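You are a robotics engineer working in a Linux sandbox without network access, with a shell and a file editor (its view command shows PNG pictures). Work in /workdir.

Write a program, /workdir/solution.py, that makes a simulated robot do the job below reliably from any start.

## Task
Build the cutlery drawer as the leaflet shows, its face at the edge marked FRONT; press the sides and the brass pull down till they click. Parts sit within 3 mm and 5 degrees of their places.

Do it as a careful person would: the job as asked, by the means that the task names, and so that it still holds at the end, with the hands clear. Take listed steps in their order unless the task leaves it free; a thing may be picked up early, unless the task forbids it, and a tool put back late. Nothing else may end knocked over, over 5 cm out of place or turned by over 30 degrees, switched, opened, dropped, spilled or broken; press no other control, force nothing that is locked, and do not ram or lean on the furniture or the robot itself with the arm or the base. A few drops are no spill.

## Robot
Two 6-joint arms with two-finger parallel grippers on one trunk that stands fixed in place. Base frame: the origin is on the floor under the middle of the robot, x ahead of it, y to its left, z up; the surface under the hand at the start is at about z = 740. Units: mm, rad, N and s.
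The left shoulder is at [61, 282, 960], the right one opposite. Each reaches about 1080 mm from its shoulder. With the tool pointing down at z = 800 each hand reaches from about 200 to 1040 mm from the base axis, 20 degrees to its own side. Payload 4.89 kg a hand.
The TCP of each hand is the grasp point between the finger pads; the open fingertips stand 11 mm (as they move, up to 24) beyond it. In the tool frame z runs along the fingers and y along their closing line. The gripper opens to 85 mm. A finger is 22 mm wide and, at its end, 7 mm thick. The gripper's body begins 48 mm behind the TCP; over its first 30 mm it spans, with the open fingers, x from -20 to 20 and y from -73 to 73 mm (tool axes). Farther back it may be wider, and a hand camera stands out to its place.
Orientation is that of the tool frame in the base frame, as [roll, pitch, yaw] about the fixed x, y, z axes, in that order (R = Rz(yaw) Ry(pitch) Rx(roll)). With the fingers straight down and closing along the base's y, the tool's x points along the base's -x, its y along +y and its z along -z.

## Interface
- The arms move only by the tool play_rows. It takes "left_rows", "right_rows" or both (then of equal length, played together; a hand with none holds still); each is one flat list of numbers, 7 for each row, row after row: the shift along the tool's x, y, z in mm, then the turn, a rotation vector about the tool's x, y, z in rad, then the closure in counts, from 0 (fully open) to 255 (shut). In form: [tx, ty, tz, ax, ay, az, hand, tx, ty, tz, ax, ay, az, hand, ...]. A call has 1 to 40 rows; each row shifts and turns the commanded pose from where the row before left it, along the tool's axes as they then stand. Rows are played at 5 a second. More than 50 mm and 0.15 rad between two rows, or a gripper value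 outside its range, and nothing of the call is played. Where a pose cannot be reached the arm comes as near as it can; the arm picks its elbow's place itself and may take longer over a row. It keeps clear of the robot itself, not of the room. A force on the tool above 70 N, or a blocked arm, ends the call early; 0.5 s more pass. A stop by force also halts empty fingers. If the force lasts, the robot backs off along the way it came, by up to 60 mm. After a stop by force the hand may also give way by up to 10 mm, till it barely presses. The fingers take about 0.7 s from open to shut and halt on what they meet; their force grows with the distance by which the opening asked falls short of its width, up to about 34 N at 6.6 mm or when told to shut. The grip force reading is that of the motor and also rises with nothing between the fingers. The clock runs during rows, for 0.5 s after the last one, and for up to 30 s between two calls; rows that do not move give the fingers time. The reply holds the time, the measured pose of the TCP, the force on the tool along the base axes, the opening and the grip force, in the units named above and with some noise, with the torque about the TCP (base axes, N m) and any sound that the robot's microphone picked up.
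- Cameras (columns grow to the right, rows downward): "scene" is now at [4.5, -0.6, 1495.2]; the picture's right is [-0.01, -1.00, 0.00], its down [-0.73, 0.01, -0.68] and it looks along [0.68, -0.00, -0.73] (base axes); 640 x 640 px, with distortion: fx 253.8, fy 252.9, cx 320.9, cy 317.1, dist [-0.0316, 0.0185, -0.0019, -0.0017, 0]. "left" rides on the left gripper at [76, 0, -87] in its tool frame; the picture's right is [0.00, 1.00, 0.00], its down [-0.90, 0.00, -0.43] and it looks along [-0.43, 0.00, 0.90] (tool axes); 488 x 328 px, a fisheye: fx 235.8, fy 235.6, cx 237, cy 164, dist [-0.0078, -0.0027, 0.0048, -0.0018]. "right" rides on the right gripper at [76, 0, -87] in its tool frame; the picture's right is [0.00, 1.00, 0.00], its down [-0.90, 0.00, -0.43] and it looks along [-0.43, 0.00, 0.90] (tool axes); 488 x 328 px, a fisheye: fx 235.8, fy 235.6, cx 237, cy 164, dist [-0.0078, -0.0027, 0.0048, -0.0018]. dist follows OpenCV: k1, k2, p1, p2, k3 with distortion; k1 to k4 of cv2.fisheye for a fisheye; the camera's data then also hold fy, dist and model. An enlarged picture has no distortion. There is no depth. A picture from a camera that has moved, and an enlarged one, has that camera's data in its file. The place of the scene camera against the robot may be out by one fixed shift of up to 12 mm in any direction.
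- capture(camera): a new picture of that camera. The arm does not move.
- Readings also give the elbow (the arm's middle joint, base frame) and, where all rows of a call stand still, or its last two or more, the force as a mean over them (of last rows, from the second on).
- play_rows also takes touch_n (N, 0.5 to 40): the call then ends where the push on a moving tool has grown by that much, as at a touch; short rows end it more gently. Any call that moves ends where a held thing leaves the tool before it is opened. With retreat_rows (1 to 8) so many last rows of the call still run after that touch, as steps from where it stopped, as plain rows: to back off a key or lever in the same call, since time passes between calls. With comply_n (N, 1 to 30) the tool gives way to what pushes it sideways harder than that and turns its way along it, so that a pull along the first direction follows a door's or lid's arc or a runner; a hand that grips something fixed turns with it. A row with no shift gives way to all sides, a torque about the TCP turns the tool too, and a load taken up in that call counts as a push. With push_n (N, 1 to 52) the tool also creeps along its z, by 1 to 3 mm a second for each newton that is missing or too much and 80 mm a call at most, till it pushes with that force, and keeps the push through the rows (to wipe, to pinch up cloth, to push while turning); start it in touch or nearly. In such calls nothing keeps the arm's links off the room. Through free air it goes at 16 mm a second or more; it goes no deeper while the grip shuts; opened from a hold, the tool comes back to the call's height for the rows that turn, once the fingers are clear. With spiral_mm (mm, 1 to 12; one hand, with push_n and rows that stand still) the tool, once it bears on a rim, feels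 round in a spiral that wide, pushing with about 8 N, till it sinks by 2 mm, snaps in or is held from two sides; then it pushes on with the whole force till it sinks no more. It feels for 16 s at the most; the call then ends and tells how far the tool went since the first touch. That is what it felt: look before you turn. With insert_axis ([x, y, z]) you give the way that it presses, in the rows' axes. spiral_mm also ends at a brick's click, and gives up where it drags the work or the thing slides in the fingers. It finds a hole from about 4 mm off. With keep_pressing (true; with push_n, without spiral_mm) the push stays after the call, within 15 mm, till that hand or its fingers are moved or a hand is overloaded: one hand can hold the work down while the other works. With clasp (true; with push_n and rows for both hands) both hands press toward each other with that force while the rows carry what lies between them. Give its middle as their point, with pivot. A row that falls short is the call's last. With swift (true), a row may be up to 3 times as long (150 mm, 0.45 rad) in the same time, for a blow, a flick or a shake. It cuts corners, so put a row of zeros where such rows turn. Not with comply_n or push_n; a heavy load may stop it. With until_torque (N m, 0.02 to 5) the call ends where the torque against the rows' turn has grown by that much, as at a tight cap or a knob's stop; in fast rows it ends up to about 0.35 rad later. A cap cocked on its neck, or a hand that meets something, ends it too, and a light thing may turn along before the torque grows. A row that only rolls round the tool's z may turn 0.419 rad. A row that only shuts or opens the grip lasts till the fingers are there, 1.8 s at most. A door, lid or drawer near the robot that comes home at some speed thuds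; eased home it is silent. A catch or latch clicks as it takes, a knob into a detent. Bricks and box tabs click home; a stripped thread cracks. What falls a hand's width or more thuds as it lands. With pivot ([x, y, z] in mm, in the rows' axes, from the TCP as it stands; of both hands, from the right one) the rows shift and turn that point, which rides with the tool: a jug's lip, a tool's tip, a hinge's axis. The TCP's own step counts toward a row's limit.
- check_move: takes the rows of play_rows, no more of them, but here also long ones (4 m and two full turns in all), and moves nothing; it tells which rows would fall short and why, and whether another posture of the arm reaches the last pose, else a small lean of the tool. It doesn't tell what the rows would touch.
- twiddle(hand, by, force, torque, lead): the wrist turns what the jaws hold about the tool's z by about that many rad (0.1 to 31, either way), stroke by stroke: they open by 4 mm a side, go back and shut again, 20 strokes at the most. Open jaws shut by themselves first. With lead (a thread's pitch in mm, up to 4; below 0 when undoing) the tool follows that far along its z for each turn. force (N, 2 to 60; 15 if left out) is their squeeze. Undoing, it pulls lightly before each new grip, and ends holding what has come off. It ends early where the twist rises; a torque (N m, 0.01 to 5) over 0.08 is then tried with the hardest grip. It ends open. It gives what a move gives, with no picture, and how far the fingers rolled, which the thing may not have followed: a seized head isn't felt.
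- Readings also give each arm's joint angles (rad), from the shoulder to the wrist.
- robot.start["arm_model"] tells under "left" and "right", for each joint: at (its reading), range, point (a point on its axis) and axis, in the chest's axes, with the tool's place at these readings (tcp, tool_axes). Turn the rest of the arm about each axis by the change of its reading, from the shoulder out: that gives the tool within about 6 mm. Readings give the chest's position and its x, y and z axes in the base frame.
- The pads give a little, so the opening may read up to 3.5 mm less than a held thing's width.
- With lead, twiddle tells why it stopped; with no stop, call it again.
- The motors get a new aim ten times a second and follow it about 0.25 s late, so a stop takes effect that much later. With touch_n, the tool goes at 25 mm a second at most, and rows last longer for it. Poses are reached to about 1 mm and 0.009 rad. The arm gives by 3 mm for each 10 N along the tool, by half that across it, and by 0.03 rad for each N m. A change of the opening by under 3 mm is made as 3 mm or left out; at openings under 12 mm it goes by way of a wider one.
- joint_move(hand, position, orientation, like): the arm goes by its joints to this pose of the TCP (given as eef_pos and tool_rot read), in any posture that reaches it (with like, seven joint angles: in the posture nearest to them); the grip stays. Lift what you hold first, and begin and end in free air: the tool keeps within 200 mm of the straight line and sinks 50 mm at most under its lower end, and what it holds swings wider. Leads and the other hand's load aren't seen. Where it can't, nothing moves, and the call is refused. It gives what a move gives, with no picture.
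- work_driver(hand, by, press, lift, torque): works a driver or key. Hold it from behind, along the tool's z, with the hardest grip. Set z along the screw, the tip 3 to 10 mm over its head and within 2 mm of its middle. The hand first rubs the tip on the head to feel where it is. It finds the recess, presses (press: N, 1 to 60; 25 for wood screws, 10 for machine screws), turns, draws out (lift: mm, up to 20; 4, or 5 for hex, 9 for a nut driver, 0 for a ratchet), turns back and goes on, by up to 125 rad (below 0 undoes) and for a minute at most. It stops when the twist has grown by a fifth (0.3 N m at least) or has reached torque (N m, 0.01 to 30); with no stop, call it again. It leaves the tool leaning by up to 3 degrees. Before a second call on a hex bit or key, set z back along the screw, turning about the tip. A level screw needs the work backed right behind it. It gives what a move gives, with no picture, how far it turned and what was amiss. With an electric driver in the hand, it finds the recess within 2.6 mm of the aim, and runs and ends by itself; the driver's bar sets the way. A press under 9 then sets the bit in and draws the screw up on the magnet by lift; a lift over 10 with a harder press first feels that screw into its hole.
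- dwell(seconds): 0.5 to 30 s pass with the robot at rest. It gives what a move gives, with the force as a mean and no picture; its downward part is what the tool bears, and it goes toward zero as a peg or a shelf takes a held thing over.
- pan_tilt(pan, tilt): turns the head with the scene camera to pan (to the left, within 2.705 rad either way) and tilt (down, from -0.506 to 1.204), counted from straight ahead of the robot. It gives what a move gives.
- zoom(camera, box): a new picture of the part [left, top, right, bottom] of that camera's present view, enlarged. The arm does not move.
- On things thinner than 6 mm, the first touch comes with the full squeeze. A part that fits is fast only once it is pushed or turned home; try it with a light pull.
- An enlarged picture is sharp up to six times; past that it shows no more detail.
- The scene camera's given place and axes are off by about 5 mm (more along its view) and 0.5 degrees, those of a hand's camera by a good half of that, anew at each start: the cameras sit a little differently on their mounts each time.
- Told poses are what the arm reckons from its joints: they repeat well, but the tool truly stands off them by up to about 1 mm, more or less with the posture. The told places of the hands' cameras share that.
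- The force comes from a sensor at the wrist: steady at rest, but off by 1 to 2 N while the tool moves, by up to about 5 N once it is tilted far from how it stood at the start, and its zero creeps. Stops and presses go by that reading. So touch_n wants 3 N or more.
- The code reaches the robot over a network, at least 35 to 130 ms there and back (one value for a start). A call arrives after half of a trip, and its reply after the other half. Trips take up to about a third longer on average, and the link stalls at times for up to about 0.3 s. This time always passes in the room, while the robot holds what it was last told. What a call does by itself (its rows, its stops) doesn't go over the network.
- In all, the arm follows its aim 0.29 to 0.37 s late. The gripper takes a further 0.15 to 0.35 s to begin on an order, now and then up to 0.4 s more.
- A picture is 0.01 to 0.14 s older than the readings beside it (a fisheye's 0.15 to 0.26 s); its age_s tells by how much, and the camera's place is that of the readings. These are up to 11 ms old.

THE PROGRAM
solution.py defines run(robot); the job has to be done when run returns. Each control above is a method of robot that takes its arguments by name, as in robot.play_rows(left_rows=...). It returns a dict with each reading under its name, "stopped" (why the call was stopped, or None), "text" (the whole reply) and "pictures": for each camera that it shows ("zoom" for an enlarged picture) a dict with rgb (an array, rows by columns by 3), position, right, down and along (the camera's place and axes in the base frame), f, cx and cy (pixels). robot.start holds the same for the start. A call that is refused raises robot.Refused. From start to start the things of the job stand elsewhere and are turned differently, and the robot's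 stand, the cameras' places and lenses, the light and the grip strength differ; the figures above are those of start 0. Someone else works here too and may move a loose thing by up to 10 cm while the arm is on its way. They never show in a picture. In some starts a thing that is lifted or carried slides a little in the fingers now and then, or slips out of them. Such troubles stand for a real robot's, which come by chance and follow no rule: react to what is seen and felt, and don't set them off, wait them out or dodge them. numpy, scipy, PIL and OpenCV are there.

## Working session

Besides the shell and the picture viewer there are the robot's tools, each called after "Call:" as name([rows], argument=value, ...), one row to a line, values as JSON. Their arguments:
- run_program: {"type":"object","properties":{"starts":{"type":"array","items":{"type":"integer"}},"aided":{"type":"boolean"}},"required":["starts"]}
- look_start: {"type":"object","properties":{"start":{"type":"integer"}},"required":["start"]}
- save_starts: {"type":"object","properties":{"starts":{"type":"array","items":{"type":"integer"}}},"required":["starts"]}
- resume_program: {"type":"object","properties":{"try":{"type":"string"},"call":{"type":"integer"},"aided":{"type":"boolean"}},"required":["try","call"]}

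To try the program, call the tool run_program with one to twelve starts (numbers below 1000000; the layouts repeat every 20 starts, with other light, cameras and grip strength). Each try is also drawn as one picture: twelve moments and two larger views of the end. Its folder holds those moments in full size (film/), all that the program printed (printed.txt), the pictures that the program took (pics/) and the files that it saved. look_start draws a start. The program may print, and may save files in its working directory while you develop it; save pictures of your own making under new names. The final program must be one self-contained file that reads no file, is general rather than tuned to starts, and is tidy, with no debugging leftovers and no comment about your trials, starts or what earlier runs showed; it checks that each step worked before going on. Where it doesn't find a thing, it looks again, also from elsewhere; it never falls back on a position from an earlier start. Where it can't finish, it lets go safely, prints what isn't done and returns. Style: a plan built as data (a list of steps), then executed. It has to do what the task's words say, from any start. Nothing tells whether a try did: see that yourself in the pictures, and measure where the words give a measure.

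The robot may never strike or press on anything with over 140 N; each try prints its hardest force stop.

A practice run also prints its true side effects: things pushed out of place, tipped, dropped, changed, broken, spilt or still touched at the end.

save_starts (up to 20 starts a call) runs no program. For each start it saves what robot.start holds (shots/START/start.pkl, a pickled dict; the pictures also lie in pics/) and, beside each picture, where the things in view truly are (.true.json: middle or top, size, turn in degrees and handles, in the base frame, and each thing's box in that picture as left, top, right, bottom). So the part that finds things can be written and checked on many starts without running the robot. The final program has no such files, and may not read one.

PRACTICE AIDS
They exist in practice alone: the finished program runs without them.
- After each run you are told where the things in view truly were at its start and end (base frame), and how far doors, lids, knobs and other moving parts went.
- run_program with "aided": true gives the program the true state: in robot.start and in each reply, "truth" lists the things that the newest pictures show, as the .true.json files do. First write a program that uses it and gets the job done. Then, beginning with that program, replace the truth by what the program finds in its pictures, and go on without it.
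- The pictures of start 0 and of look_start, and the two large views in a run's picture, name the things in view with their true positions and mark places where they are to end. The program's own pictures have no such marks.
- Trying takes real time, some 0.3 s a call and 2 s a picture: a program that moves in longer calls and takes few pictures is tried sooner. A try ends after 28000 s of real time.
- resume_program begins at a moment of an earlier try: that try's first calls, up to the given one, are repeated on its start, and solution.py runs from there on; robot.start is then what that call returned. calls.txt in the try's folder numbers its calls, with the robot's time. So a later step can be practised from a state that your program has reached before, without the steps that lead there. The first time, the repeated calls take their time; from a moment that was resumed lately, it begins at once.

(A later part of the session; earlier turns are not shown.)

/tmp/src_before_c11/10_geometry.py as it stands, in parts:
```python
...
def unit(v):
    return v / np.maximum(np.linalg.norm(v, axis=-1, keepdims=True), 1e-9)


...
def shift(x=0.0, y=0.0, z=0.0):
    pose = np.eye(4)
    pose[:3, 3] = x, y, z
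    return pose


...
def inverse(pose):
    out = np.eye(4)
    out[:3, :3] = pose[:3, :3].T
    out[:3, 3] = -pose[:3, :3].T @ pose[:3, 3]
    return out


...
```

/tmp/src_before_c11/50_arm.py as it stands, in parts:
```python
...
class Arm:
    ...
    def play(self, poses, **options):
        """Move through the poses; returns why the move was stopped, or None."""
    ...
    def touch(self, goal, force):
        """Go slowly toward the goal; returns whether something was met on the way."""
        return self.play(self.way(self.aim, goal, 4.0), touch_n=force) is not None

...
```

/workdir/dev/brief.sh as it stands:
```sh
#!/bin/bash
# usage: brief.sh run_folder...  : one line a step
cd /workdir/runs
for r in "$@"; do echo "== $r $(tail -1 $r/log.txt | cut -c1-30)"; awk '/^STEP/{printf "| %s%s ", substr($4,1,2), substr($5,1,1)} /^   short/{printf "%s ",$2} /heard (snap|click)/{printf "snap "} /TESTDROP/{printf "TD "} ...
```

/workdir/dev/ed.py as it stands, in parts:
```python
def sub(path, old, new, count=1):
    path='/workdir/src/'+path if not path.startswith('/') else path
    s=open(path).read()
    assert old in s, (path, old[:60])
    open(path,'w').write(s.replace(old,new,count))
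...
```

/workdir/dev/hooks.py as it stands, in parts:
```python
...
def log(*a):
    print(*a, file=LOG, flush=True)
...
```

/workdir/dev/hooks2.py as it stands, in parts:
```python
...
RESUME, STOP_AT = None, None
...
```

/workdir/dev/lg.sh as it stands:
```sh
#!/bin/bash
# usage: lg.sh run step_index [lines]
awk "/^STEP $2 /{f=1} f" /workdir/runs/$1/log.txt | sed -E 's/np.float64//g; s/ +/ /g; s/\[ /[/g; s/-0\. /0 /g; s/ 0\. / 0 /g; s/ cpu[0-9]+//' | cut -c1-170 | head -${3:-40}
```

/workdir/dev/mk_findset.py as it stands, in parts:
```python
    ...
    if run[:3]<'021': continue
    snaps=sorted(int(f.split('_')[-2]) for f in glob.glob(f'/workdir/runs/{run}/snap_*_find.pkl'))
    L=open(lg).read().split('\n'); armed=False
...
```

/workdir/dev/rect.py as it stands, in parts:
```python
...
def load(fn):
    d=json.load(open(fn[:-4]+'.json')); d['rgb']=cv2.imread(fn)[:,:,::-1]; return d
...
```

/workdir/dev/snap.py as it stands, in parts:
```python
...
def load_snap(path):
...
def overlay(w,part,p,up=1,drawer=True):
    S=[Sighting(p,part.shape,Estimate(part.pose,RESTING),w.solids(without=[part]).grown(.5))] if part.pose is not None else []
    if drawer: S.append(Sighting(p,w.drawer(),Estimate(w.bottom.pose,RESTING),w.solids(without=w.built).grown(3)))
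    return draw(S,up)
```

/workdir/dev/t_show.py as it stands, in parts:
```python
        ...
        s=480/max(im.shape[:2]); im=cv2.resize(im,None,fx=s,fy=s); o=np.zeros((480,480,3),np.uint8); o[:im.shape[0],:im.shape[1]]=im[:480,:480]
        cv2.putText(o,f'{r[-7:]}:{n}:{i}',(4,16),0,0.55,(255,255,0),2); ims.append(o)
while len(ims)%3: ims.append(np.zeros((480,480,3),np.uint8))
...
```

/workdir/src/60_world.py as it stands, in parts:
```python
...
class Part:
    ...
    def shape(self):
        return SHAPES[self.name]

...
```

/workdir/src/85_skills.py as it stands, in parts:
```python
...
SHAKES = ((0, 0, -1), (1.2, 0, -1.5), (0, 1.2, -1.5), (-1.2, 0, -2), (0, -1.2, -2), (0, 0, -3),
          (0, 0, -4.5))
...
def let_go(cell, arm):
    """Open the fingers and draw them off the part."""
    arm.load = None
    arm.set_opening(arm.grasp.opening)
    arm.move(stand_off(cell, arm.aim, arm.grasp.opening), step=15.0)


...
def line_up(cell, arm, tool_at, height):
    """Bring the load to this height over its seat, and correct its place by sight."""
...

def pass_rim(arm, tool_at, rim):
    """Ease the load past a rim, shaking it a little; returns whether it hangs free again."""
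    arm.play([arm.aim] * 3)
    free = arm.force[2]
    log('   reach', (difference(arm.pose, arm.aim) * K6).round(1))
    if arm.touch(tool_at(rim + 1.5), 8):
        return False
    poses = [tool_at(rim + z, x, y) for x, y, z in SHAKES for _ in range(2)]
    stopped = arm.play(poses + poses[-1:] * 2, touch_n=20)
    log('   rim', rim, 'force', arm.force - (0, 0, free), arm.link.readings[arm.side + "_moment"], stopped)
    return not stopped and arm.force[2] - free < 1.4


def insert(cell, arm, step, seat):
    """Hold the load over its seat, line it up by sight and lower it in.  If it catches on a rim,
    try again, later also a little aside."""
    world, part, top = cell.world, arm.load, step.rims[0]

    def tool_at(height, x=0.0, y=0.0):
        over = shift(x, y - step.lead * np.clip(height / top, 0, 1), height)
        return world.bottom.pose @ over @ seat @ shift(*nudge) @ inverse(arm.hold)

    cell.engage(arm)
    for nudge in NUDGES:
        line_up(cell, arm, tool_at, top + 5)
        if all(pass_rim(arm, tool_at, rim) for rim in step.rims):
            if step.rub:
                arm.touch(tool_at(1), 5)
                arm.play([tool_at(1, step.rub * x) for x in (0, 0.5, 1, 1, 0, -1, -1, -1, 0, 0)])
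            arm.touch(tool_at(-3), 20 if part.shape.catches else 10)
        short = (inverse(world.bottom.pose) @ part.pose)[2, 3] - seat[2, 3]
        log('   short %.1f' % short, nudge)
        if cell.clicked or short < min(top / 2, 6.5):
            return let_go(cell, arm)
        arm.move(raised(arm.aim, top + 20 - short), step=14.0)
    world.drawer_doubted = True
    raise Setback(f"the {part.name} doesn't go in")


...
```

View /workdir/pics/v.png

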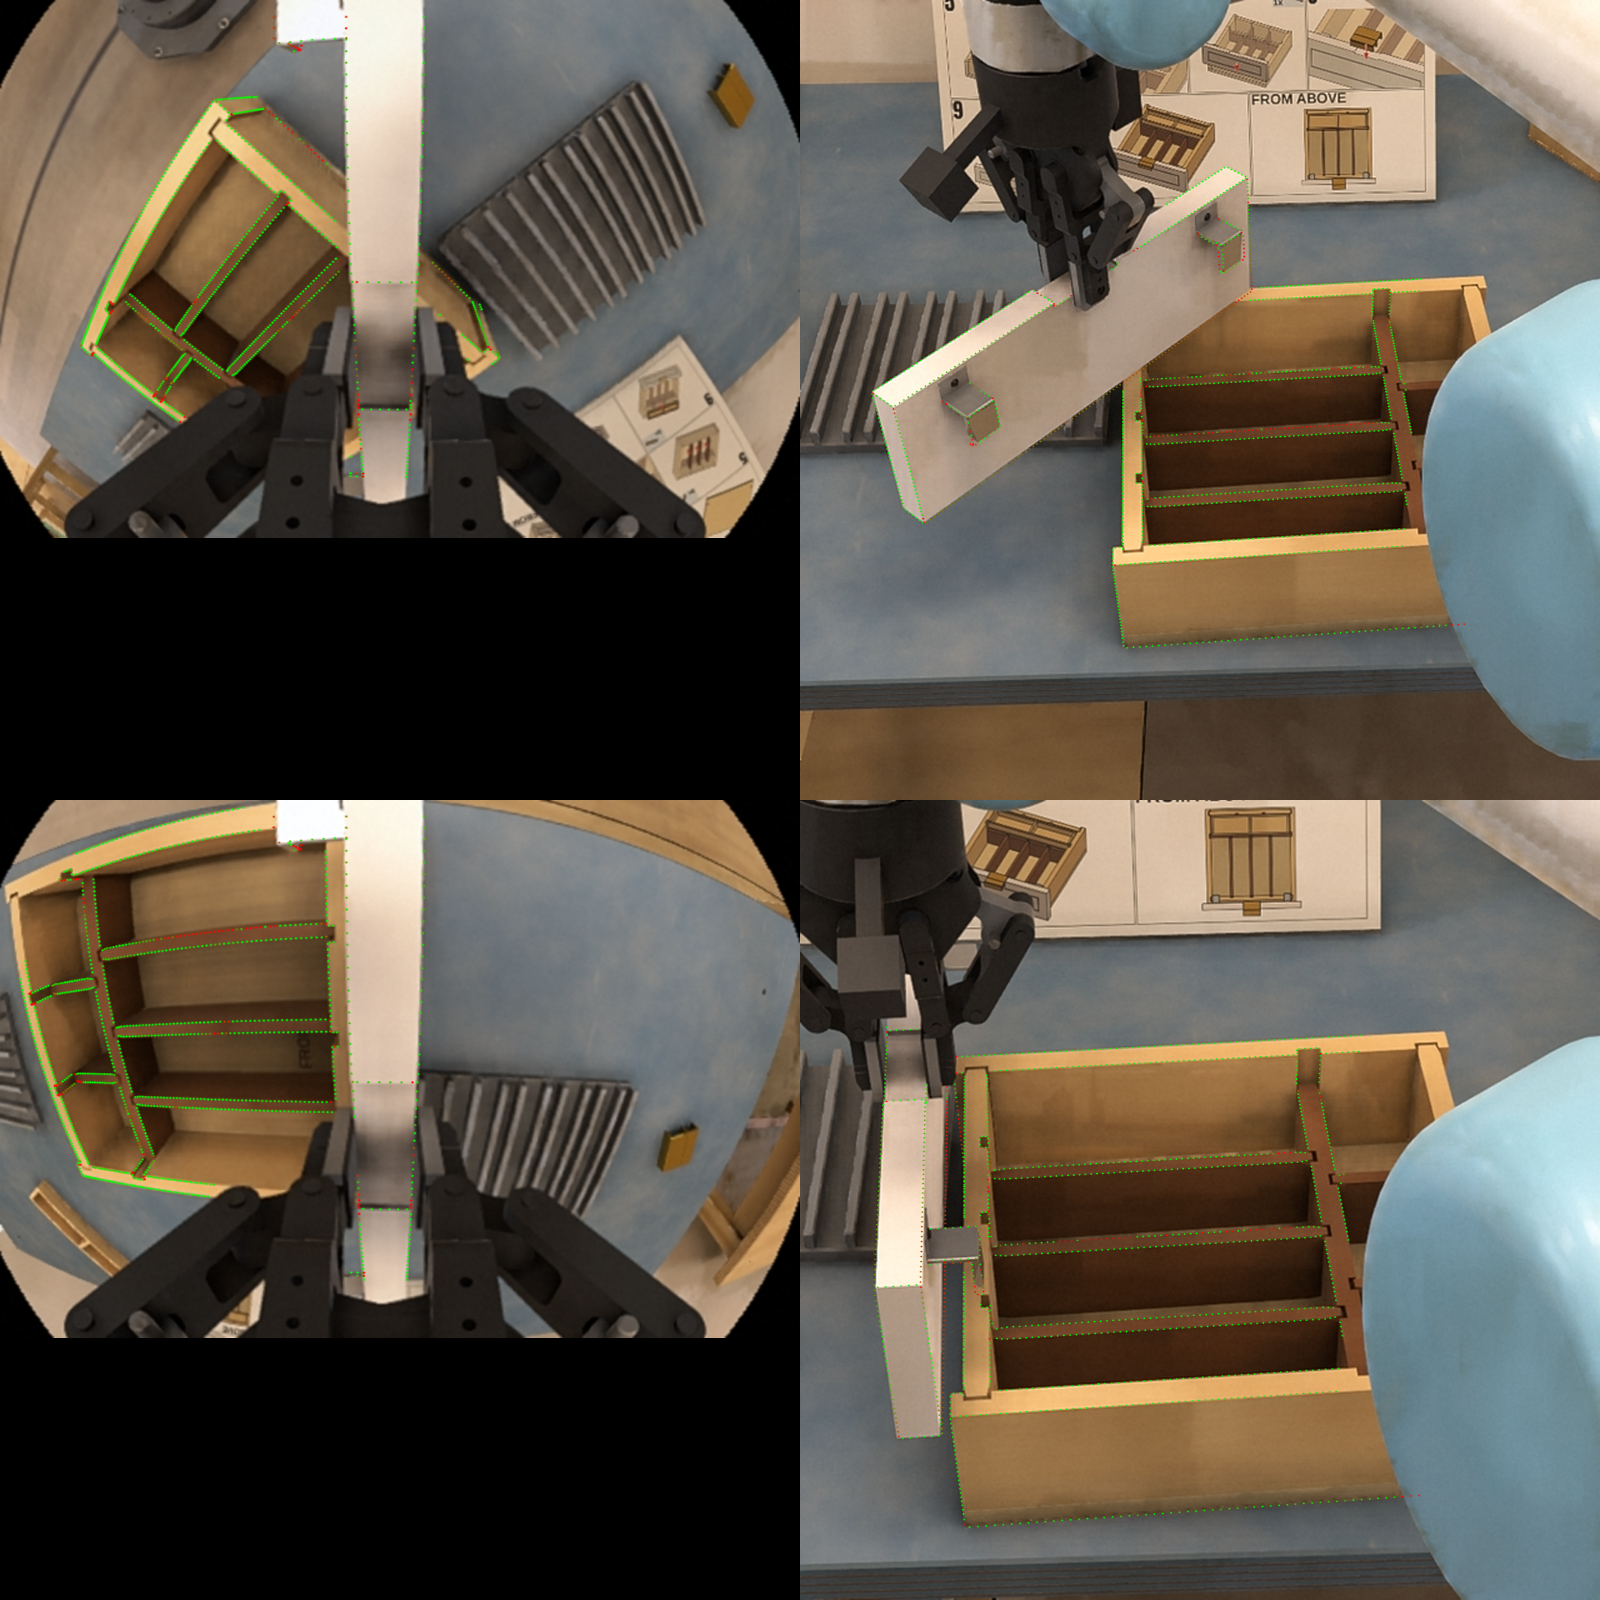

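```bash
cd /workdir && cat dev/ed.py && cp -r src /tmp/src_before_c12 && python3 - <<'E'
exec(open('/workdir/dev/ed.py').read())
s=open('/workdir/src/85_skills.py').read()
a=s.index('def pass_rim'); b=s.index('def insert')
new='''def ease_down(arm, tool_at, way, free):
    """Lower the load through heights and offsets, and at the last one give way to what pushes it
    aside.  Returns how much harder it is borne than when it hung free."""
    for _ in range(4):
        poses = [tool_at(*place) for place in way for _ in range(2)]
        if arm.play(poses + poses[-1:] * 2, touch_n=20):
            return np.inf
        push, way = arm.force - free, way[-1:]
        log('   rim', way[0][0], 'force', push, arm.link.readings[arm.side + "_moment"])
        if np.hypot(*push[:2]) < 1.1:
            break
        arm.hold = inverse(arm.aim) @ shift(*-unit(push * (1, 1, 0))) @ arm.aim @ arm.hold
    return push[2]


def pass_rim(arm, tool_at, rim):
    """Ease the load past a rim, shaking it a little, and in a deep groove also past its taper;
    returns whether it goes freely."""
    arm.play([arm.aim] * 3)
    free, shakes = arm.force, [(rim + z, x, y) for x, y, z in SHAKES]
    return (not arm.touch(tool_at(rim + 1.5), 8) and ease_down(arm, tool_at, shakes, free) < 1.4
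            and (rim < 40 or ease_down(arm, tool_at, [(rim - 7,), (rim - 10,)], free) < 6))


'''
s=s[:a]+new+s[b:]
s=s.replace('''        line_up(cell, arm, tool_at, top + 5)
        if all(''','''        line_up(cell, arm, tool_at, top + 5)
        seen = arm.hold
        if all(''')
s=s.replace('''        if cell.clicked or short < min(top / 2, 6.5):
            return let_go(cell, arm)
''','''        if cell.clicked or short < min(step.rims[-1] / 2, 12):
            return let_go(cell, arm)
        arm.hold = seen
''')
open('/workdir/src/85_skills.py','w').write(s)
E
cat > dev/x_a.py <<'E'
RESUME=('028_start23',4); STOP_AT=12
E
bash dev/build.sh dev/hooks.py dev/hooks2.py dev/x_a.py; python3 -c "
import pickle;print(pickle.load(open('/workdir/runs/028_start23/state_04.pkl','rb'))['calls'])"
```

```text
def sub(path, old, new, count=1):
    path='/workdir/src/'+path if not path.startswith('/') else path
    s=open(path).read()
    assert old in s, (path, old[:60])
    open(path,'w').write(s.replace(old,new,count))
def between(path, first, last, new):
    """replace from the text `first` up to (not including) the text `last` (None = end)"""
    path='/workdir/src/'+path if not path.startswith('/') else path
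    s=open(path).read(); a=s.index(first); b=s.index(last,a+1) if last else len(s)
    open(path,'w').write(s[:a]+new+s[b:])
142
```

Call:
resume_program(try="028_start23", call=142)

```text
start 23: the program ran to its end; ended at 692 s after 279 calls; force stops 0; side effects: none; picture: runs/029_start23/film.png
truly, at the start (base frame, mm): drawer bottom middle [888.0, -49.0, 746.0], turned 178.0 degrees; inner front middle [775.0, -395.0, 784.0], turned -90.0 degrees; drawer back middle [820.0, -395.0, 784.0], turned -90.0 degrees; cross divider middle [667.0, -134.0, 762.0], turned -117.0 degrees; long divider middle [865.0, 210.0, 772.0], turned 0.0 degrees; long divider middle [865.0, 248.0, 772.0], turned 0.0 degrees; long divider middle [865.0, 286.0, 772.0], turned 0.0 degrees; short divider middle [819.0, 324.0, 772.0], turned 0.0 degrees; short divider middle [911.0, 324.0, 772.0], turned 0.0 degrees; drawer face middle [882.0, -395.0, 797.0], turned -90.0 degrees; top till middle [1106.0, -342.0, 751.0], turned 36.0 degrees; left drawer side middle [865.0, 169.0, 779.0], turned -90.0 degrees; right drawer side middle [865.0, 125.0, 779.0], turned -90.0 degrees; edge pull middle [861.0, 440.0, 748.0], turned -165.0 degrees
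truly, at the end (base frame, mm): drawer bottom middle [740.0, -94.0, 746.0], turned 176.0 degrees; inner front middle [748.0, 29.0, 786.0], turned 176.0 degrees; drawer back middle [733.0, -217.0, 786.0], turned 176.0 degrees; cross divider middle [737.0, -151.0, 774.0], turned 176.0 degrees; long divider middle [800.0, -65.0, 774.0], turned -93.0 degrees; long divider middle [742.0, -61.0, 774.0], turned -93.0 degrees; long divider middle [684.0, -57.0, 774.0], turned -93.0 degrees; short divider middle [774.0, -186.0, 774.0], turned -94.0 degrees; short divider middle [697.0, -182.0, 774.0], turned -94.0 degrees; drawer face middle [882.0, -395.0, 797.0], turned -90.0 degrees; top till middle [1106.0, -342.0, 751.0], turned 36.0 degrees; left drawer side middle [863.0, -101.0, 782.0], turned 176.0 degrees; right drawer side middle [618.0, -86.0, 782.0], turned 176.0 degrees; edge pull middle [861.0, 440.0, 748.0], turned -165.0 degrees
```

```bash
cd /workdir; grep -E "STEP|rim|short|heard|SETBACK" runs/029_start23/log.txt | cut -c1-140
```

```text
STEP 4 #142 inner front
   rim 63.5 force [-0.2  2.7  1.7] [0.13, -0.11, 0.11]
   rim 63.5 force [ 0.4  0.4 -0.9] [0.11, -0.01, 0.08]
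   rim 58 force [-3.   0.   2.4] [0.07, -0.15, 0.02]
   rim 58 force [-0.1 -0.1 -0.1] [0.08, 0.03, 0.02]
   short 0.3 (0, 0)
STEP 5 #175 back
   rim 63.5 force [-0.1  0.4  0. ] [0.06, 0.04, -0.06]
   rim 58 force [-0.2  0.2  0.2] [0.05, 0.03, -0.04]
   short 0.7 (0, 0)
STEP 6 #203 cross divider
SETBACK the cross divider isn't where it was
   rim 63.5 force [-0.3  0.5  0.2] [0.04, -0.03, 0.03]
   rim 58 force [-0.4  0.2  0.3] [0.07, -0.07, 0.01]
   short -0.3 (0, 0)
STEP 7 #244 long divider
   rim 63.5 force [-0.2  0.  -0.8] [0.02, -0.09, 0.02]
   rim 58 force [-0.3 -0.1 -0.4] [0.04, -0.11, 0.0]
   rim 40.5 force [-0.2  0.  -1. ] [0.07, -0.12, 0.01]
   rim 35 force [ 0.2 -0.1 -0.7] [0.09, -0.06, 0.01]
   short -0.2 (0, 0)
STEP 8 #278 long divider
   rim 63.5 force [-0.4  0.  -1.2] [0.03, -0.13, 0.02]
   rim 58 force [-0.1 -0.1 -0.4] [0.03, -0.1, 0.02]
   rim 40.5 force [ 0.4 -0.2 -0.4] [0.06, -0.08, 0.02]
   rim 35 force [ 0.1 -0.5 -0.2] [0.1, -0.1, 0.02]
   short -0.3 (0, 0)
STEP 9 #308 long divider
   rim 63.5 force [ 0.3 -0.8  0.7] [0.17, -0.15, 0.02]
   rim 58 force [ 0.7 -0.4 -0.8] [0.09, -0.1, 0.02]
   rim 40.5 force [0.1 0.2 0.1] [0.09, -0.14, 0.01]
   rim 35 force [-0.2 -0.1  0. ] [0.12, -0.16, 0.03]
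   short -0.5 (0, 0)
STEP 10 #338 short divider
[582s #338 cpu18] build_in short divider
[582s #338 cpu19] pick  short divider
[595s #348 cpu19] insert left short divider 
   rim 63.5 force [-0.1 -0.2  1.4] [0.15, -0.15, 0.08]
   short 63.5 (0, 0)
   rim 63.5 force [ 0.4 -0.1  0.5] [0.21, -0.11, 0.06]
   rim 58 force [ 0.3 -0.2  0.7] [0.22, -0.14, 0.06]
   rim 40.5 force [ 0.3  0.5 -0.8] [0.11, -0.04, 0.04]
   rim 35 force [-0.7 -0.5 -0.4] [0.26, -0.18, 0.08]
   short -0.2 (0, 0)
[640s #381 cpu22] secure short divider short divider
[640s #381 cpu22] inspect short divider 
STEP 11 #385 short divider
[641s #385 cpu23] build_in short divider
[641s #385 cpu23] pick  short divider
[656s #396 cpu24] insert left short divider 
   rim 63.5 force [-0.4 -0.1  0. ] [0.09, -0.18, 0.03]
   rim 58 force [-0.4  0.6  0.4] [0.01, -0.19, 0.03]
   rim 40.5 force [-0.1 -0.7  0.4] [0.11, -0.16, 0.03]
   rim 35 force [-0.6 -0.6  0. ] [0.11, -0.22, 0.02]
   short 0.1 (0, 0)
[691s #417 cpu27] secure short divider short divider
[691s #417 cpu27] inspect short divider 
```

```bash
cd /workdir && python3 - <<'E'
exec(open('/workdir/dev/ed.py').read())
sub('85_skills.py',"if arm.play(poses + poses[-1:] * 2, touch_n=20):","if arm.play(poses + poses[-1:] * 4, touch_n=20):")
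sub('85_skills.py',"""    arm.play([arm.aim] * 3)
    free, shakes""","""    arm.play([arm.aim] * 6)
    free, shakes""")
E
bash dev/brief.sh $(ls runs | grep ^028) | cut -c1-700; cat dev/t_site.py | head -40; sed -n 60,100p dev/common.py
```

```text
== 028_start20 end 2241 1090 cpu 707.28361475
|  |  set_down drag <the bottom isn't at its site> drag | les TD <the left side slipped out of the left hand> find press <the left side stands higher than it seemed> press snap | ris 1.7 press snap | inf 0.1 | ba TD <the back slipped out of the right hand> find 66.0 0.5 | crd -0.1 | lod 0.2 | lod 0.4 | lod THUD TD <the long divider slipped out of the left hand> find 0.5 | shd 1.0 | shd TD <the short divider slipped out of the left hand> find <the short divider isn't to be seen> find <the short divider isn't to be seen> find <the short divider isn't to be seen> find <the short divider isn't to be seen> find <the short divider isn't to be seen> find <the short divider isn't where it was> |  
== 028_start21 end 1508 881 cpu 313.824136584
|  |  set_down TD drag | les 2.3 press snap | ris TD <the right side slipped out of the left hand> find 1.8 press snap | inf 0.2 | ba TD <the back slipped out of the right hand> find 64.4 -0.2 | crd <the cross divider stands otherwise than it seemed> 64.2 64.5 64.4 64.7 64.9 64.6 <the cross divider doesn't go in> 64.7 64.3 65.2 64.8 64.9 65.2 <the cross divider doesn't go in> set_down find 51.6 FORCE FORCE 42.4 snap 65.2 63.8 64.2 63.5 <the cross divider doesn't go in> 0.2 | lod -1.3 | lod TD <the long divider slipped out of the left hand> find <the long divider stands otherwise than it seemed> -0.1 | lod TD <the long divider slipped out of the left hand> find hand_over -0.1 | shd 18.4 -0.0 
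== 028_start22 end 1498 738 cpu 411.115632723
|  |  | les 1.9 press snap | ris TD <the right side slipped out of the right hand> find hand_over 1.4 press snap | inf 0.5 | ba 0.4 | crd -0.0 | lod 0.1 | lod 0.5 | lod <the long divider slipped out of the left hand> find TD <the long divider slipped out of the left hand> find <no hand can take the long divider to its seat> find <the long divider isn't to be seen> find <the long divider isn't to be seen> find <no hand can take the long divider to its seat> find <the long divider isn't to be seen> |  
== 028_start23 end 2357 1290 cpu 518.67621840
|  |  set_down TD drag | les 1.7 press snap | ris 1.7 press snap | inf 63.4 FORCE FORCE 48.2 snap 64.9 0.0 | ba 64.6 64.7 69.0 65.6 6.7 64.0 <the back doesn't go in> 64.7 65.2 69.5 68.9 FORCE FORCE 54.2 snap 65.5 <the back doesn't go in> set_down find 0.5 | crd <the cross divider isn't where it was> find 0.1 | lod 0.1 | lod -0.1 | lod -0.1 | shd THUD TD <the short divider slipped out of the left hand> find hand_over -0.3 | shd TD <the short divider slipped out of the left hand> find hand_over -0.1 | fa TD <the face slipped out of the right hand> find hand_over <the face isn't where it was> find hand_over <the face slipped out of the left hand> find <the left hand was stopped: stopped in row 
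== 028_start24 end 1045 645 cpu 170.11010877
|  |  set_down <the cross divider slipped out of the right hand> find set_down drag | les TD <the left side slipped out of the left hand> find 1.8 press snap | ris <the right side isn't where it was> find 1.3 press snap | inf -0.5 | ba 64.6 0.4 | crd hand_over -0.1 | lod -0.7 | lod -0.4 | lod -0.7 | shd -0.6 | shd -0.9 | fa <the face slipped out of the right hand> find TD <the face slipped out of the right hand> find hand_over -0.3 | pu -0.6 press snap | ti -0.7 |  |  
== 028_start25 end 2876 1212 cpu 1138.9037439
|  |  set_down drag <the bottom isn't at its site> | les 2.2 press snap | ris 1.6 press snap | inf -0.3 | ba TD <the back slipped out of the right hand> find <the back isn't to be seen> find hand_over <the back isn't where it was> hand_over <the back isn't where it was> set_down find hand_over 0.2 | crd 0.1 | lod -0.0 | lod TD <the long divider slipped out of the left hand> find drag find hand_over -1.0 | lod TD <the long divider slipped out of the left hand> find -0.3 | shd -0.2 | shd TD <the short divider slipped out of the left hand> find hand_over 0.1 | fa THUD THUD TD <the face slipped out of the right hand> find <the face isn't to be seen> find <the face isn't to be seen> find <no hand
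== 028_start26 end 1224 605 cpu 364.69262862
|  |  set_down TD <the cross divider slipped out of the left hand> find set_down drag | les THUD TD <the left side slipped out of the left hand> find hand_over <the left side isn't where it was> find find hand_over 0.6 press snap | ris 1.3 press snap | inf TD <the inner front slipped out of the right hand> find hand_over 0.4 | ba 0.2 | crd hand_over <the cross divider slipped out of the left hand> find hand_over -0.3 | lod -0.3 | lod 0.1 | lod 0.0 | shd -0.5 | shd -0.2 | fa TD <the face slipped out of the right hand> find hand_over <the face slipped out of the right hand> find hand_over <the face stands otherwise than it seemed> <no hand can take the face to its seat> find hand_over <the fac
== 028_start27 end 3014 1387 cpu 984.03735455
|  |  set_down drag | les THUD TD <the left side slipped out of the left hand> find hand_over <the left side isn't where it was> find find hand_over <the left side isn't where it was> find find hand_over 1.5 press snap | ris 1.6 press snap | inf 0.0 | ba TD <the back slipped out of the right hand> find hand_over 0.5 | crd 0.0 | lod -0.4 | lod -0.3 | lod 0.3 | shd THUD TD <the short divider slipped out of the left hand> find drag find drag FORCE find drag FORCE find drag FORCE find <no hand can take the short divider to its seat> find drag find hand_over 0.5 | shd TD <the short divider slipped out of the left hand> find <the short divider isn't to be seen> find <the short divider isn't to be 
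== 028_start28 end 524 268 cpu 166.837986985
|  |  set_down THUD TD <the pull slipped out of the right hand> find set_down set_down set_down THUD TD <the cross divider slipped out of the left hand> find set_down drag | les THUD TD <the left side slipped out of the left hand> find <no hand can take the left side to its seat> find find find <no hand can take the left side to its seat> find find find <no hand can take the left side to its seat> find find find <no hand can take the left side to its seat> find find find <no hand can take the left side to its seat> find find find <no hand can take the left side to its seat> |  
== 028_start29 end 2178 1040 cpu 643.47893573
|  |  set_down drag | les TD <the left side slipped out of the left hand> find 1.6 press snap FORCE FORCE | ris THUD TD <the right side slipped out of the left hand> find hand_over <the right side stands otherwise than it seemed> hand_over <the right side stands otherwise than it seemed> <there is no place to leave the right side> hand_over 1.5 press snap | inf -0.3 | ba TD <the back slipped out of the right hand> find | crd -0.4 | lod 0.2 | lod 5.8 | lod 0.2 | shd <the short divider slipped out of the left hand> find hand_over 0.8 | shd TD <the short divider slipped out of the left hand> find <the short divider isn't to be seen> find <the short divider isn't to be seen> find <the short divi
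exec(open('/workdir/dev/snap.py').read())
def topview(w,extra=(),path='/workdir/pics/v.png',write=True):
    im=np.full((800,1400,3),255,np.uint8)
    f=lambda p:(int(700-p[1]),int(1200-p[0]))
    def dr(b,c):
        for cs in b.corners():
            h=cv2.convexHull(np.array([f(p) for p in cs],np.int32)); cv2.polylines(im,[h],True,c,1)
    dr(w.racks,(200,0,0)); dr(w.solids(),(0,0,0))
    cv2.rectangle(im,f(w.table[0]),f(w.table[1]),(150,150,150))
    for b,c in extra: dr(b,c)
    if write: cv2.imwrite(path,im)
    return im
if __name__=='__main__':
    r=sys.argv[1]
    s1,w1,arms=load_state(r,1); s,w,_=load_state(r,2)
    site=plan_site(arms,w1,ASSEMBLY)
    print((site-w1.bottom.pose)[:2,3])
    topview(w1,[(finished_drawer(ASSEMBLY).at(site),(0,0,255)),(finished_drawer(ASSEMBLY).at(w.bottom.pose),(0,160,0))])
    for n,P,t in true_parts(d['truth']):
        p=[p for p in w.parts if p.name==n and p.pose is None][0]; p.pose=P
    X0,Y0=[p.pose[:2,3]-(0,220) for p in w.parts if p.name=='right side'][0]
    w.leaflet.pose=shift(X0+192,Y0+55,TABLE+6)@spin(Z,-np.pi/2)@spin(X,-0.62)@shift(z=152.5)
    import os
    if os.path.exists('/workdir/data/leaf.pkl'): w.leaflet.pose=pickle.load(open('/workdir/data/leaf.pkl','rb'))[s]
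    w.racks=Boxes.spans((X0-66,X0+66,Y0+205,Y0+431,740,762),(X0-150,X0+24,Y0-366,Y0-234,740,762))
    w.table=np.array([[X0-275,Y0-650],[X0+450,Y0+650]])
    return d,arms,w
def load_state(run,index):
    s=pickle.load(open(f'/workdir/runs/{run}/state_{index:02d}.pkl','rb'))
    link=FakeLink(s['start']); arms=[Arm(link,h) for h in HANDS]
    w=World([st.part for st in ASSEMBLY])
    for p,v in zip(w.parts+[w.leaflet],s['parts']): p.pose,p.seat,p.last_pose=v
    w.racks,w.table=Boxes(*s['racks']),s['table']
    return s,w,arms
def show_world(w):
    for p in w.parts:
        print(f'{p.name:14s}', None if p.pose is None else (p.pose[:3,3].round(1), 'up',p.pose[2,:3].round(2), 'yaw', round(np.degrees(heading(p.pose)),1)), 'built' if p.seat is not None else '')
```

```bash
cd /workdir && bash dev/lg.sh 028_start21 6 70
```

```text
STEP 6 #241 cross divider
[446s #241] build_in cross divider
[446s #241] pick cross divider
 scores ((0.69), (0.69))
SETBACK the cross divider stands otherwise than it seemed
[452s #244] get_clear
[452s #244] build_in cross divider
[452s #244] pick cross divider
 scores ((0.7), (0.7))
 confirm [0.1 0.1 0 0. 0 0.1] err None
 scores ((0.7), (0.67))
 confirm [-0.2 0.1 0 0 0 -0.3] err None
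transfer right 0.26690994253763134
[461s #252] insert right cross divider 
 drawer 0.90
 part 0.60 [-1.3 -0.5 0.1 0 -0.3 -0.1] err None drawer [0.4 0.1 -0.7] err None
 drawer 0.85
 part 0.53 [0.5 -0.3 -0.3 0.1 -0.3 -0.1] err None drawer [-0.6 -0.2 -0.2] err None
 reach [-0.4 0.3 -0.4 -3.7 -2.4 -2. ]
 rim 68 force [-1.3 -1.3 2.4] [0.26, -0.05, 0.08] None
 short 64.2 (0, 0)
 drawer 0.89
 part 0.57 [-0.2 0.1 0 0.1 -25.7 0 ] err None drawer [0.4 -0.1 0.1] err None
 drawer 0.86
 part 0.54 [0.8 0 -0.1 0 0.3 -0.1] err None drawer [-0.8 0.1 -0.3] err None
 reach [-0.5 0.7 -0.4 -5.7 -1.9 1.7]
 rim 68 force [0.2 -1. 2.6] [0.25, -0.02, -0.04] None
 short 64.5 (0, 0)
 drawer 0.90
 part 0.56 [-0.8 0 -0.2 0 -25.9 0.2] err None drawer [1.1 0 0.7] err None
 drawer 0.83
 part 0.51 [0 -0.1 0.1 0 -0.1 0.1] err None drawer [-0.2 -0.1 -0.4] err None
 reach [-0.2 0.1 -0.1 -3.8 1.1 1.3]
 rim 68 force [-0.4 -0.6 3.4] [0.23, -0.07, -0.02] None
 short 64.4 (0, 1.5)
 drawer 0.90
 part 0.56 [0.2 0.2 -0.3 0 -21.2 0.2] err None drawer [0.1 0 0.4] err None
 drawer 0.84
 part 0.51 [0.5 -0.2 0.3 0 -0.3 0.1] err None drawer [-0.6 0.1 -0.2] err None
 reach [-0.1 0.2 0 -3.8 -1.4 1.8]
 rim 68 force [0.2 -0.8 2.9] [0.27, -0.08, -0.07] None
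 short 64.7 (0, -1.5)
 drawer 0.90
 part 0.56 [-0.2 0.1 -0.7 0.1 -21.6 0.3] err None drawer [0.4 -0.1 0.2] err None
 drawer 0.84
 part 0.52 [-0.1 0.2 0.1 0.1 -0.8 0.2] err None drawer [0. 0.1 -0.1] err None
 reach [-0.1 0.3 0.1 -4.8 2. 2.4]
 rim 68 force [0. -0.6 2.7] [0.18, -0.02, -0.03] None
 short 64.9 (2, 0)
 drawer 0.90
 part 0.56 [0.8 -0.3 0.1 0 -23.8 0.2] err None drawer [-0.6 -0.2 0 ] err None
 drawer 0.85
 part 0.53 [-0.8 -0.2 -0.2 0.1 -0.6 0.1] err None drawer [0.9 -0.2 -0.2] err None
 reach [0 0.4 0.2 -3.9 1.4 2.4]
 rim 68 force [0.4 -0.8 3.1] [0.27, -0.06, -0.07] None
 short 64.6 (-2, 0)
SETBACK the cross divider doesn't go in
[544s #319] get_clear
[546s #320] build_in cross divider
 drawer 0.87
[550s #322] pick cross divider
transfer right 0.33794248098918844
[550s #322] insert right cross divider 
 drawer 0.90
 part 0.56 [0.6 0.2 -0.1 0 -24.2 0.1] err None drawer [0.3 0.2 0.1] err None
 drawer 0.87
 part 0.56 [0.4 -0.1 0 0.1 1. 0 ] err None drawer [-0.4 0 -0.3] err None
 reach [0 -0.1 -0.6 -2.6 0.5 -2.2]
 rim 68 force [0. -0.5 1.9] [0.15, 0.0, -0.01] None
 short 64.7 (0, 0)
```

```bash
cd /workdir && export OMP_NUM_THREADS=1 OPENBLAS_NUM_THREADS=1 && ls runs/028_start21 | grep -E "snap_2[456]" | tr '\n' ' '; cat > dev/t_big.py <<'E'
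exec(open('/workdir/dev/snap.py').read())
ims=[]
for a in sys.argv[1:]:
    r,n,idx=a.split(':')
    d,w,part,pics=load_snap(f'{r}:{n}')
    for i in map(int,idx.split(',')):
        im=np.ascontiguousarray(overlay(w,part,pics[i],2,False) if part.pose is not None else pics[i].rgb)
        s=700/max(im.shape[:2]); im=cv2.resize(im,None,fx=s,fy=s,interpolation=cv2.INTER_AREA); o=np.zeros((700,700,3),np.uint8); o[:im.shape[0],:im.shape[1]]=im[:700,:700]
        cv2.putText(o,f'{r[-7:]}:{n}:{i}',(4,16),0,0.55,(255,255,0),2); ims.append(o)
while len(ims)%2: ims.append(np.zeros((700,700,3),np.uint8))
cv2.imwrite('/workdir/pics/v.png',np.vstack([np.hstack(ims[i:i+2]) for i in range(0,len(ims),2)])[...,::-1])
E
python3 dev/t_big.py 028_start21:246:0 028_start21:248:-1 028_start21:259:0,-1
```

```text
snap_241_measure.pkl snap_244_confirm.pkl snap_246_confirm.pkl snap_248_confirm.pkl snap_256_measure.pkl snap_259_measure.pkl snap_267_measure.pkl 
```

View /workdir/pics/v.png

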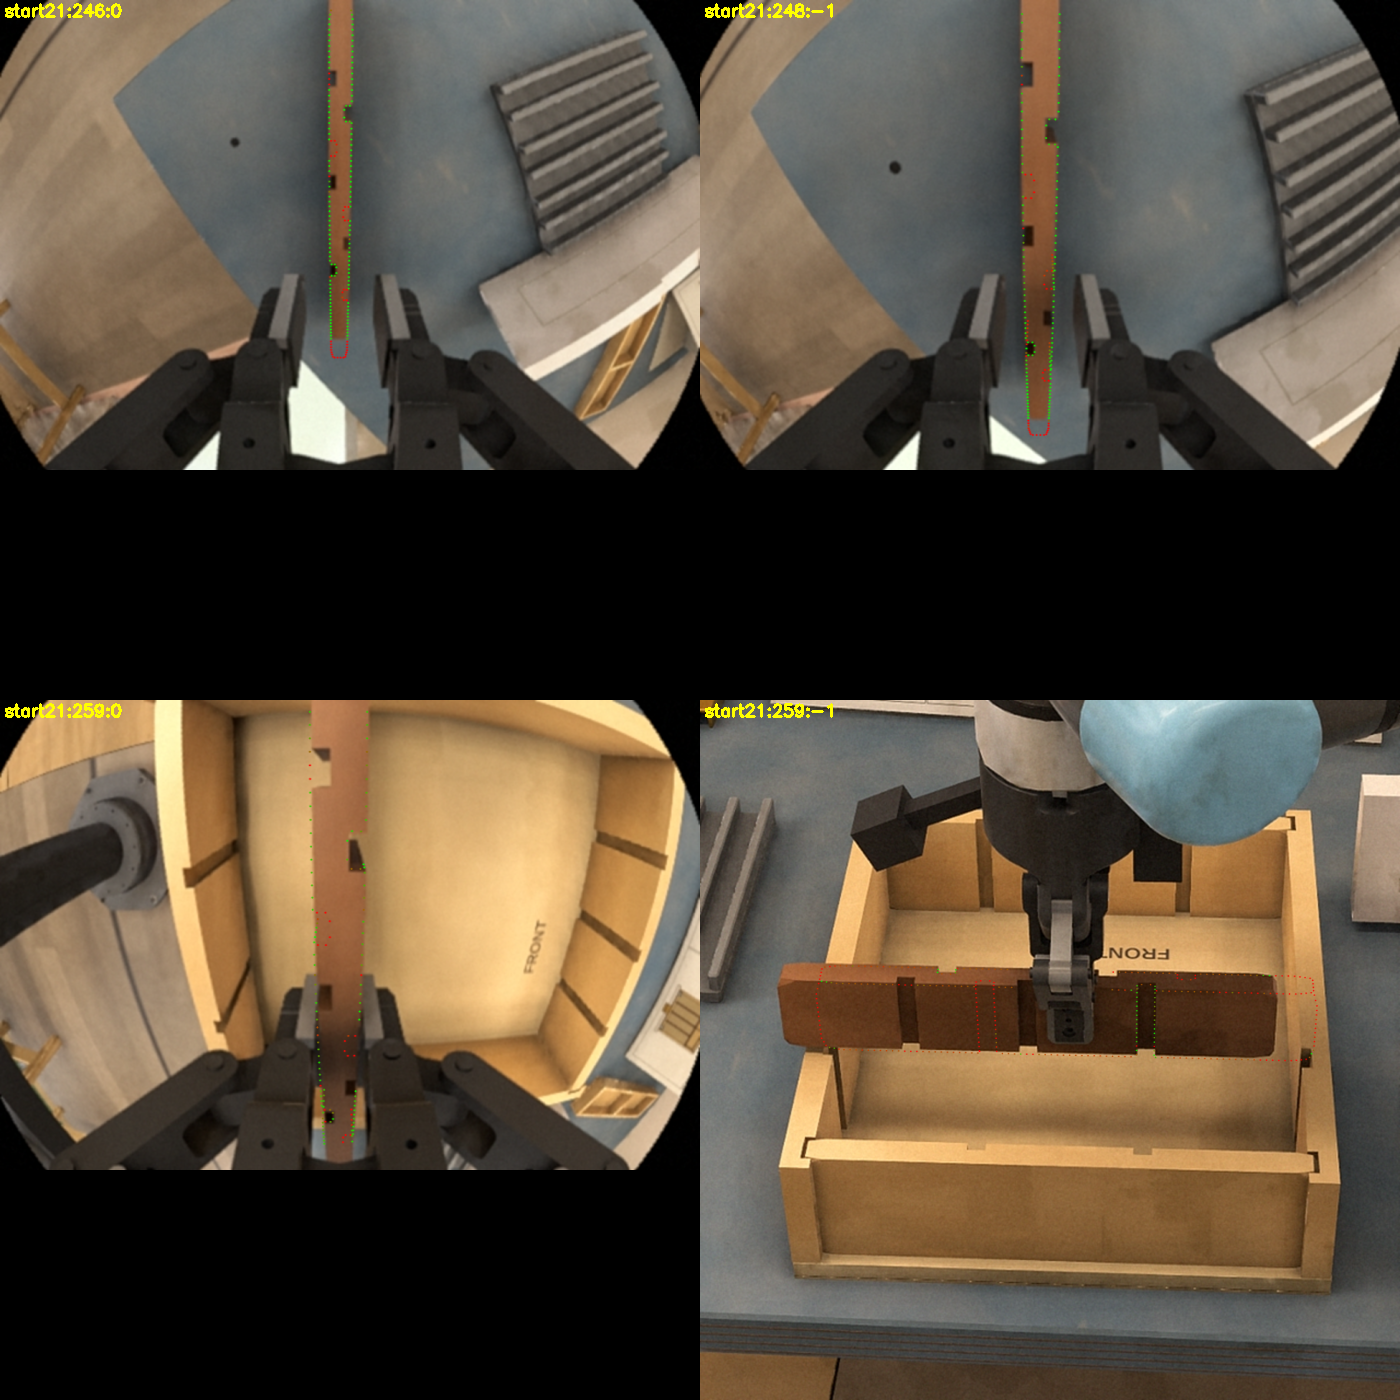

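```bash
cd /workdir && export OMP_NUM_THREADS=1 OPENBLAS_NUM_THREADS=1 && cat /tmp/t6.py; cp /tmp/t6.py dev/t_conf6.py; python3 /tmp/t6.py 028_start21:244 028_start21:246; cat dev/t_find.py; for r in 028_start28 028_start22 028_start23 028_start26 028_start27 027_start184 028_start25; do echo $r; grep -n -B12 "no hand can take" runs/$r/log.txt | grep -E "  at |look_for|no hand" | head -4 | cut -c1-150; done
```

```text
exec(open('/workdir/dev/snap.py').read())
def log(*a): print('  ',*[str(x).replace('np.float64','') for x in a],end='')
for a in sys.argv[1:]:
    d,w,part,pics=load_snap(a); b=part.pose; print(a,part.name,len(pics),end='')
    try: confirm(w,part,pics,0.42); r='ok'
    except Setback as e: r=str(e)
    print('  ',r, None if part.pose is None else (difference(part.pose,b)*K6).round())
028_start21:244 cross divider 1      scores ((0.87), (0.87))   the cross divider stands otherwise than it seemed [-22.   1.   0.  -0.   0.  -0.]
028_start21:246 cross divider 1      scores ((0.88), (0.88))   the cross divider stands otherwise than it seemed [  -20.    -0.     0. -3142.     0.     0.]
# replay search_around on find-snaps
exec(open('/workdir/dev/snap.py').read())
rows=[]
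def log(*a): print(*[str(x).replace('np.float64','') for x in a])
for a in sys.argv[1:]:
    d,w,part,pics=load_snap(a); t=time.time()
    f=search_around(w,part,pics,d['last'],None)
    print(a,part.name,f and (round(f.score,2),f.pose[:3,3].round(0),'up',f.pose[2,:3].round(2)),round(time.time()-t,1))
    part.pose=f.pose if f else None; row=[]
    for p in pics[-3:]:
        im=np.ascontiguousarray(p.rgb); up=500/im.shape[0]
        row.append(overlay(w,part,p,up,drawer=False) if f else cv2.resize(im,None,fx=up,fy=up,interpolation=cv2.INTER_AREA))
    row=np.hstack(row); rows.append(np.pad(row,((0,0),(0,max(0,2000-row.shape[1])),(0,0)))[:,:2000])
cv2.imwrite('/workdir/pics/v.png',np.vstack(rows)[...,::-1])
028_start28
95-[376s #188 cpu87] look_for left side 
97-   at [824.78 172.83 773.22] up [ 0.   -0.99  0.14] err None
100:SETBACK no hand can take the left side to its seat
106-   at [824.79 172.93 773.02] up [ 0.   -0.99  0.14] err None
028_start22
231-[587s #338 cpu80] look_for long divider 
233-   at [ 618.2  -136.33  785.47] up [-0.    0.01  1.  ] err None
235-   at [ 562.65 -128.39  783.06] up [-0.    0.02  1.  ] err None
237-   at [ 530.99 -119.42  820.92] up [-0.    0.05  1.  ] err None
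028_start23
570-   at [827.6  306.36 758.9 ] up [ 0.02 -0.02  1.  ] err None
572-   at [828.55 305.82 757.5 ] up [-0.01  0.01  1.  ] err None
577-[1528s #906 cpu237] look_for pull 
579-   at [831.13 306.18 757.59] up [-0.01  0.01  1.  ] err None
028_start26
401-[1116s #575 cpu299] look_for face 
403-   at [ 623.59 -339.14  772.99] up [0. 1. 0.] err None
413:SETBACK no hand can take the face to its seat
430-[1190s #597 cpu343] look_for face 
028_start27
352-[1170s #580 cpu315] look_for short divider 
354-   at [637.46 237.31 744.18] up [-0.    1.    0.01] err None
360-[1199s #592 cpu325] look_for short divider 
362-   at [632.36 236.54 744.5 ] up [-0.01  1.    0.01] err None
027_start184
310-[804s #462 cpu135] look_for face 
312-   at [ 988.53 -116.69  862.36] up [ 0.03 -0.51  0.86] err None
314-   at [1016.89 -331.64  762.69] up [ 0.01 -1.    0.09] err None
316-   at [ 950.28 -132.04  788.82] up [ 0. -0.  1.] err None
028_start25
518-[2237s #969 cpu843] look_for face 
520-   at [462.17  -9.18 806.67] up [0.1  0.04 0.99] err None
522-   at [703.32 250.58 853.08] up [ 0.02  0.76 -0.65] err None
524-   at [697.5  242.47 869.99] up [ 0.02 -0.74 -0.68] err None
```

```bash
cd /workdir && export OMP_NUM_THREADS=1 OPENBLAS_NUM_THREADS=1 && for r in 028_start28 028_start23 028_start26 027_start184; do echo $r; ls runs/$r | grep find | tr '\n' ' ' | sed 's/snap_//g; s/_find.pkl//g'; echo; done; bash dev/lg.sh 028_start26 12 120 | grep -vE "scores|reach|found|drawer" | cut -c1-120 | tail -60
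```

```text
028_start28
034 038 045 064 069 076 083 144 193 197 202 207 216 220 224 228 232 236 246 250 254 258 262 266 
028_start23
032 036 1009 1013 1026 1030 1043 1047 1060 1064 1068 1081 1085 1099 1103 1117 1121 1134 1138 1147 1160 1164 1177 1181 1194 1199 1212 1216 1220 1234 1238 1251 1255 1268 1272 1285 1289 402 438 578 654 658 666 673 757 770 788 843 847 859 863 876 880 893 898 913 917 921 934 938 951 955 967 971 983 987 996 
028_start26
031 036 040 057 061 067 073 090 139 146 150 256 344 560 580 588 601 
027_start184
037 041 048 055 075 093 297 467 471 478 483 498 502 508 514 519 528 532 537 541 545 551 557 577 581 588 595 614 618 627 631 639 646 650 654 658 662 672 676 682 688 706 711 718 725 759 763 769 776 781 785 789 793 797 806 810 818 825 840 844 851 858 892 897 
 confirm [-1.7 -0.3 0 0 0 1.3] err None
 confirm [0.1 -0.1 0 0. 0 -0.2] err None
transfer right 2.84117996246603
[1053s #553] insert right face 
 TESTDROP face [716.31 -332.09 897. ] opening 0.0
SETBACK the face slipped out of the right hand
[1056s #555] get_clear
[1056s #555] build_in face
[1056s #555] find face
[1056s #555] look_for face 
 at [732.26 -374.36 771.32] up [0 1. -0.] err None
[1062s #560] park face
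[1062s #560] hand_over face 
[1062s #560] pick face
 confirm [0.5 0 0.3 -3.4 -2.9 2.8] err None
 confirm [-0.2 0 -0.1 0.1 1.4 -0.3] err None
 call 570 play_rows | stopped in row 11 (right hand): the held thing left the tool; the commanded pose is now th | heard
SETBACK the face slipped out of the right hand
[1106s #570] get_clear
[1106s #570] get_clear
[1109s #571] build_in face
[1116s #575] find face
[1116s #575] look_for face 
 at [623.59 -339.14 772.99] up [0. 1. 0.] err None
[1119s #580] park face
[1119s #580] hand_over face 
[1119s #580] pick face
SETBACK the face stands otherwise than it seemed
[1142s #583] get_clear
[1142s #583] build_in face
[1142s #583] park face
[1142s #583] park face
SETBACK no hand can take the face to its seat
[1142s #583] get_clear
[1142s #583] build_in face
[1142s #583] find face
[1142s #583] look_for face 
 at [624.22 -339.52 772.49] up [0. 1. -0.] err None
[1154s #588] park face
[1154s #588] hand_over face 
[1154s #588] pick face
SETBACK the face stands otherwise than it seemed
[1180s #592] get_clear
[1180s #592] get_clear
[1185s #594] build_in face
[1190s #597] find face
[1190s #597] look_for face 
 at [624.33 -339.55 772.31] up [0 1. -0.] err None
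[1193s #601] park face
[1193s #601] hand_over face 
[1193s #601] pick face
SETBACK the face stands otherwise than it seemed
[1216s #604] get_clear
[1216s #604] build_in face
[1216s #604] park face
[1216s #604] park face
SETBACK no hand can take the face to its seat
STEP 16 #604 
[1216s #604] get_clear
end 1224 605 cpu 364.69262862
```

```bash
cd /workdir && export OMP_NUM_THREADS=1 OPENBLAS_NUM_THREADS=1 && python3 dev/t_find.py 028_start28:193 028_start23:913 028_start26:580 027_start184:467; python3 -c "
import cv2; im=cv2.imread('/workdir/pics/v.png'); cv2.imwrite('/workdir/pics/v.png',cv2.resize(im,None,fx=.8,fy=.8,interpolation=cv2.INTER_AREA))"
```

```text
   found [None, ((0.54), 67), ((0.86), 339)]
028_start28:193 left side (np.float64(0.86), array([825., 173., 773.]), 'up', array([ 0.  , -0.99,  0.14])) 12.9
   found [((0.02), -129), ((0.41), 34), ((0.7), 169)]
028_start23:913 pull (np.float64(0.7), array([831., 307., 758.]), 'up', array([-0.  , -0.01,  1.  ])) 14.9
   found [((0.11), -166), ((0.15), -95), ((0.73), 285)]
028_start26:580 face (np.float64(0.73), array([ 624., -339.,  773.]), 'up', array([0., 1., 0.])) 16.0
   found [None, ((0.31), -3), ((0.58), 97)]
027_start184:467 face (np.float64(0.82), array([1018., -332.,  763.]), 'up', array([-0.  ,  0.96, -0.28])) 23.7
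```

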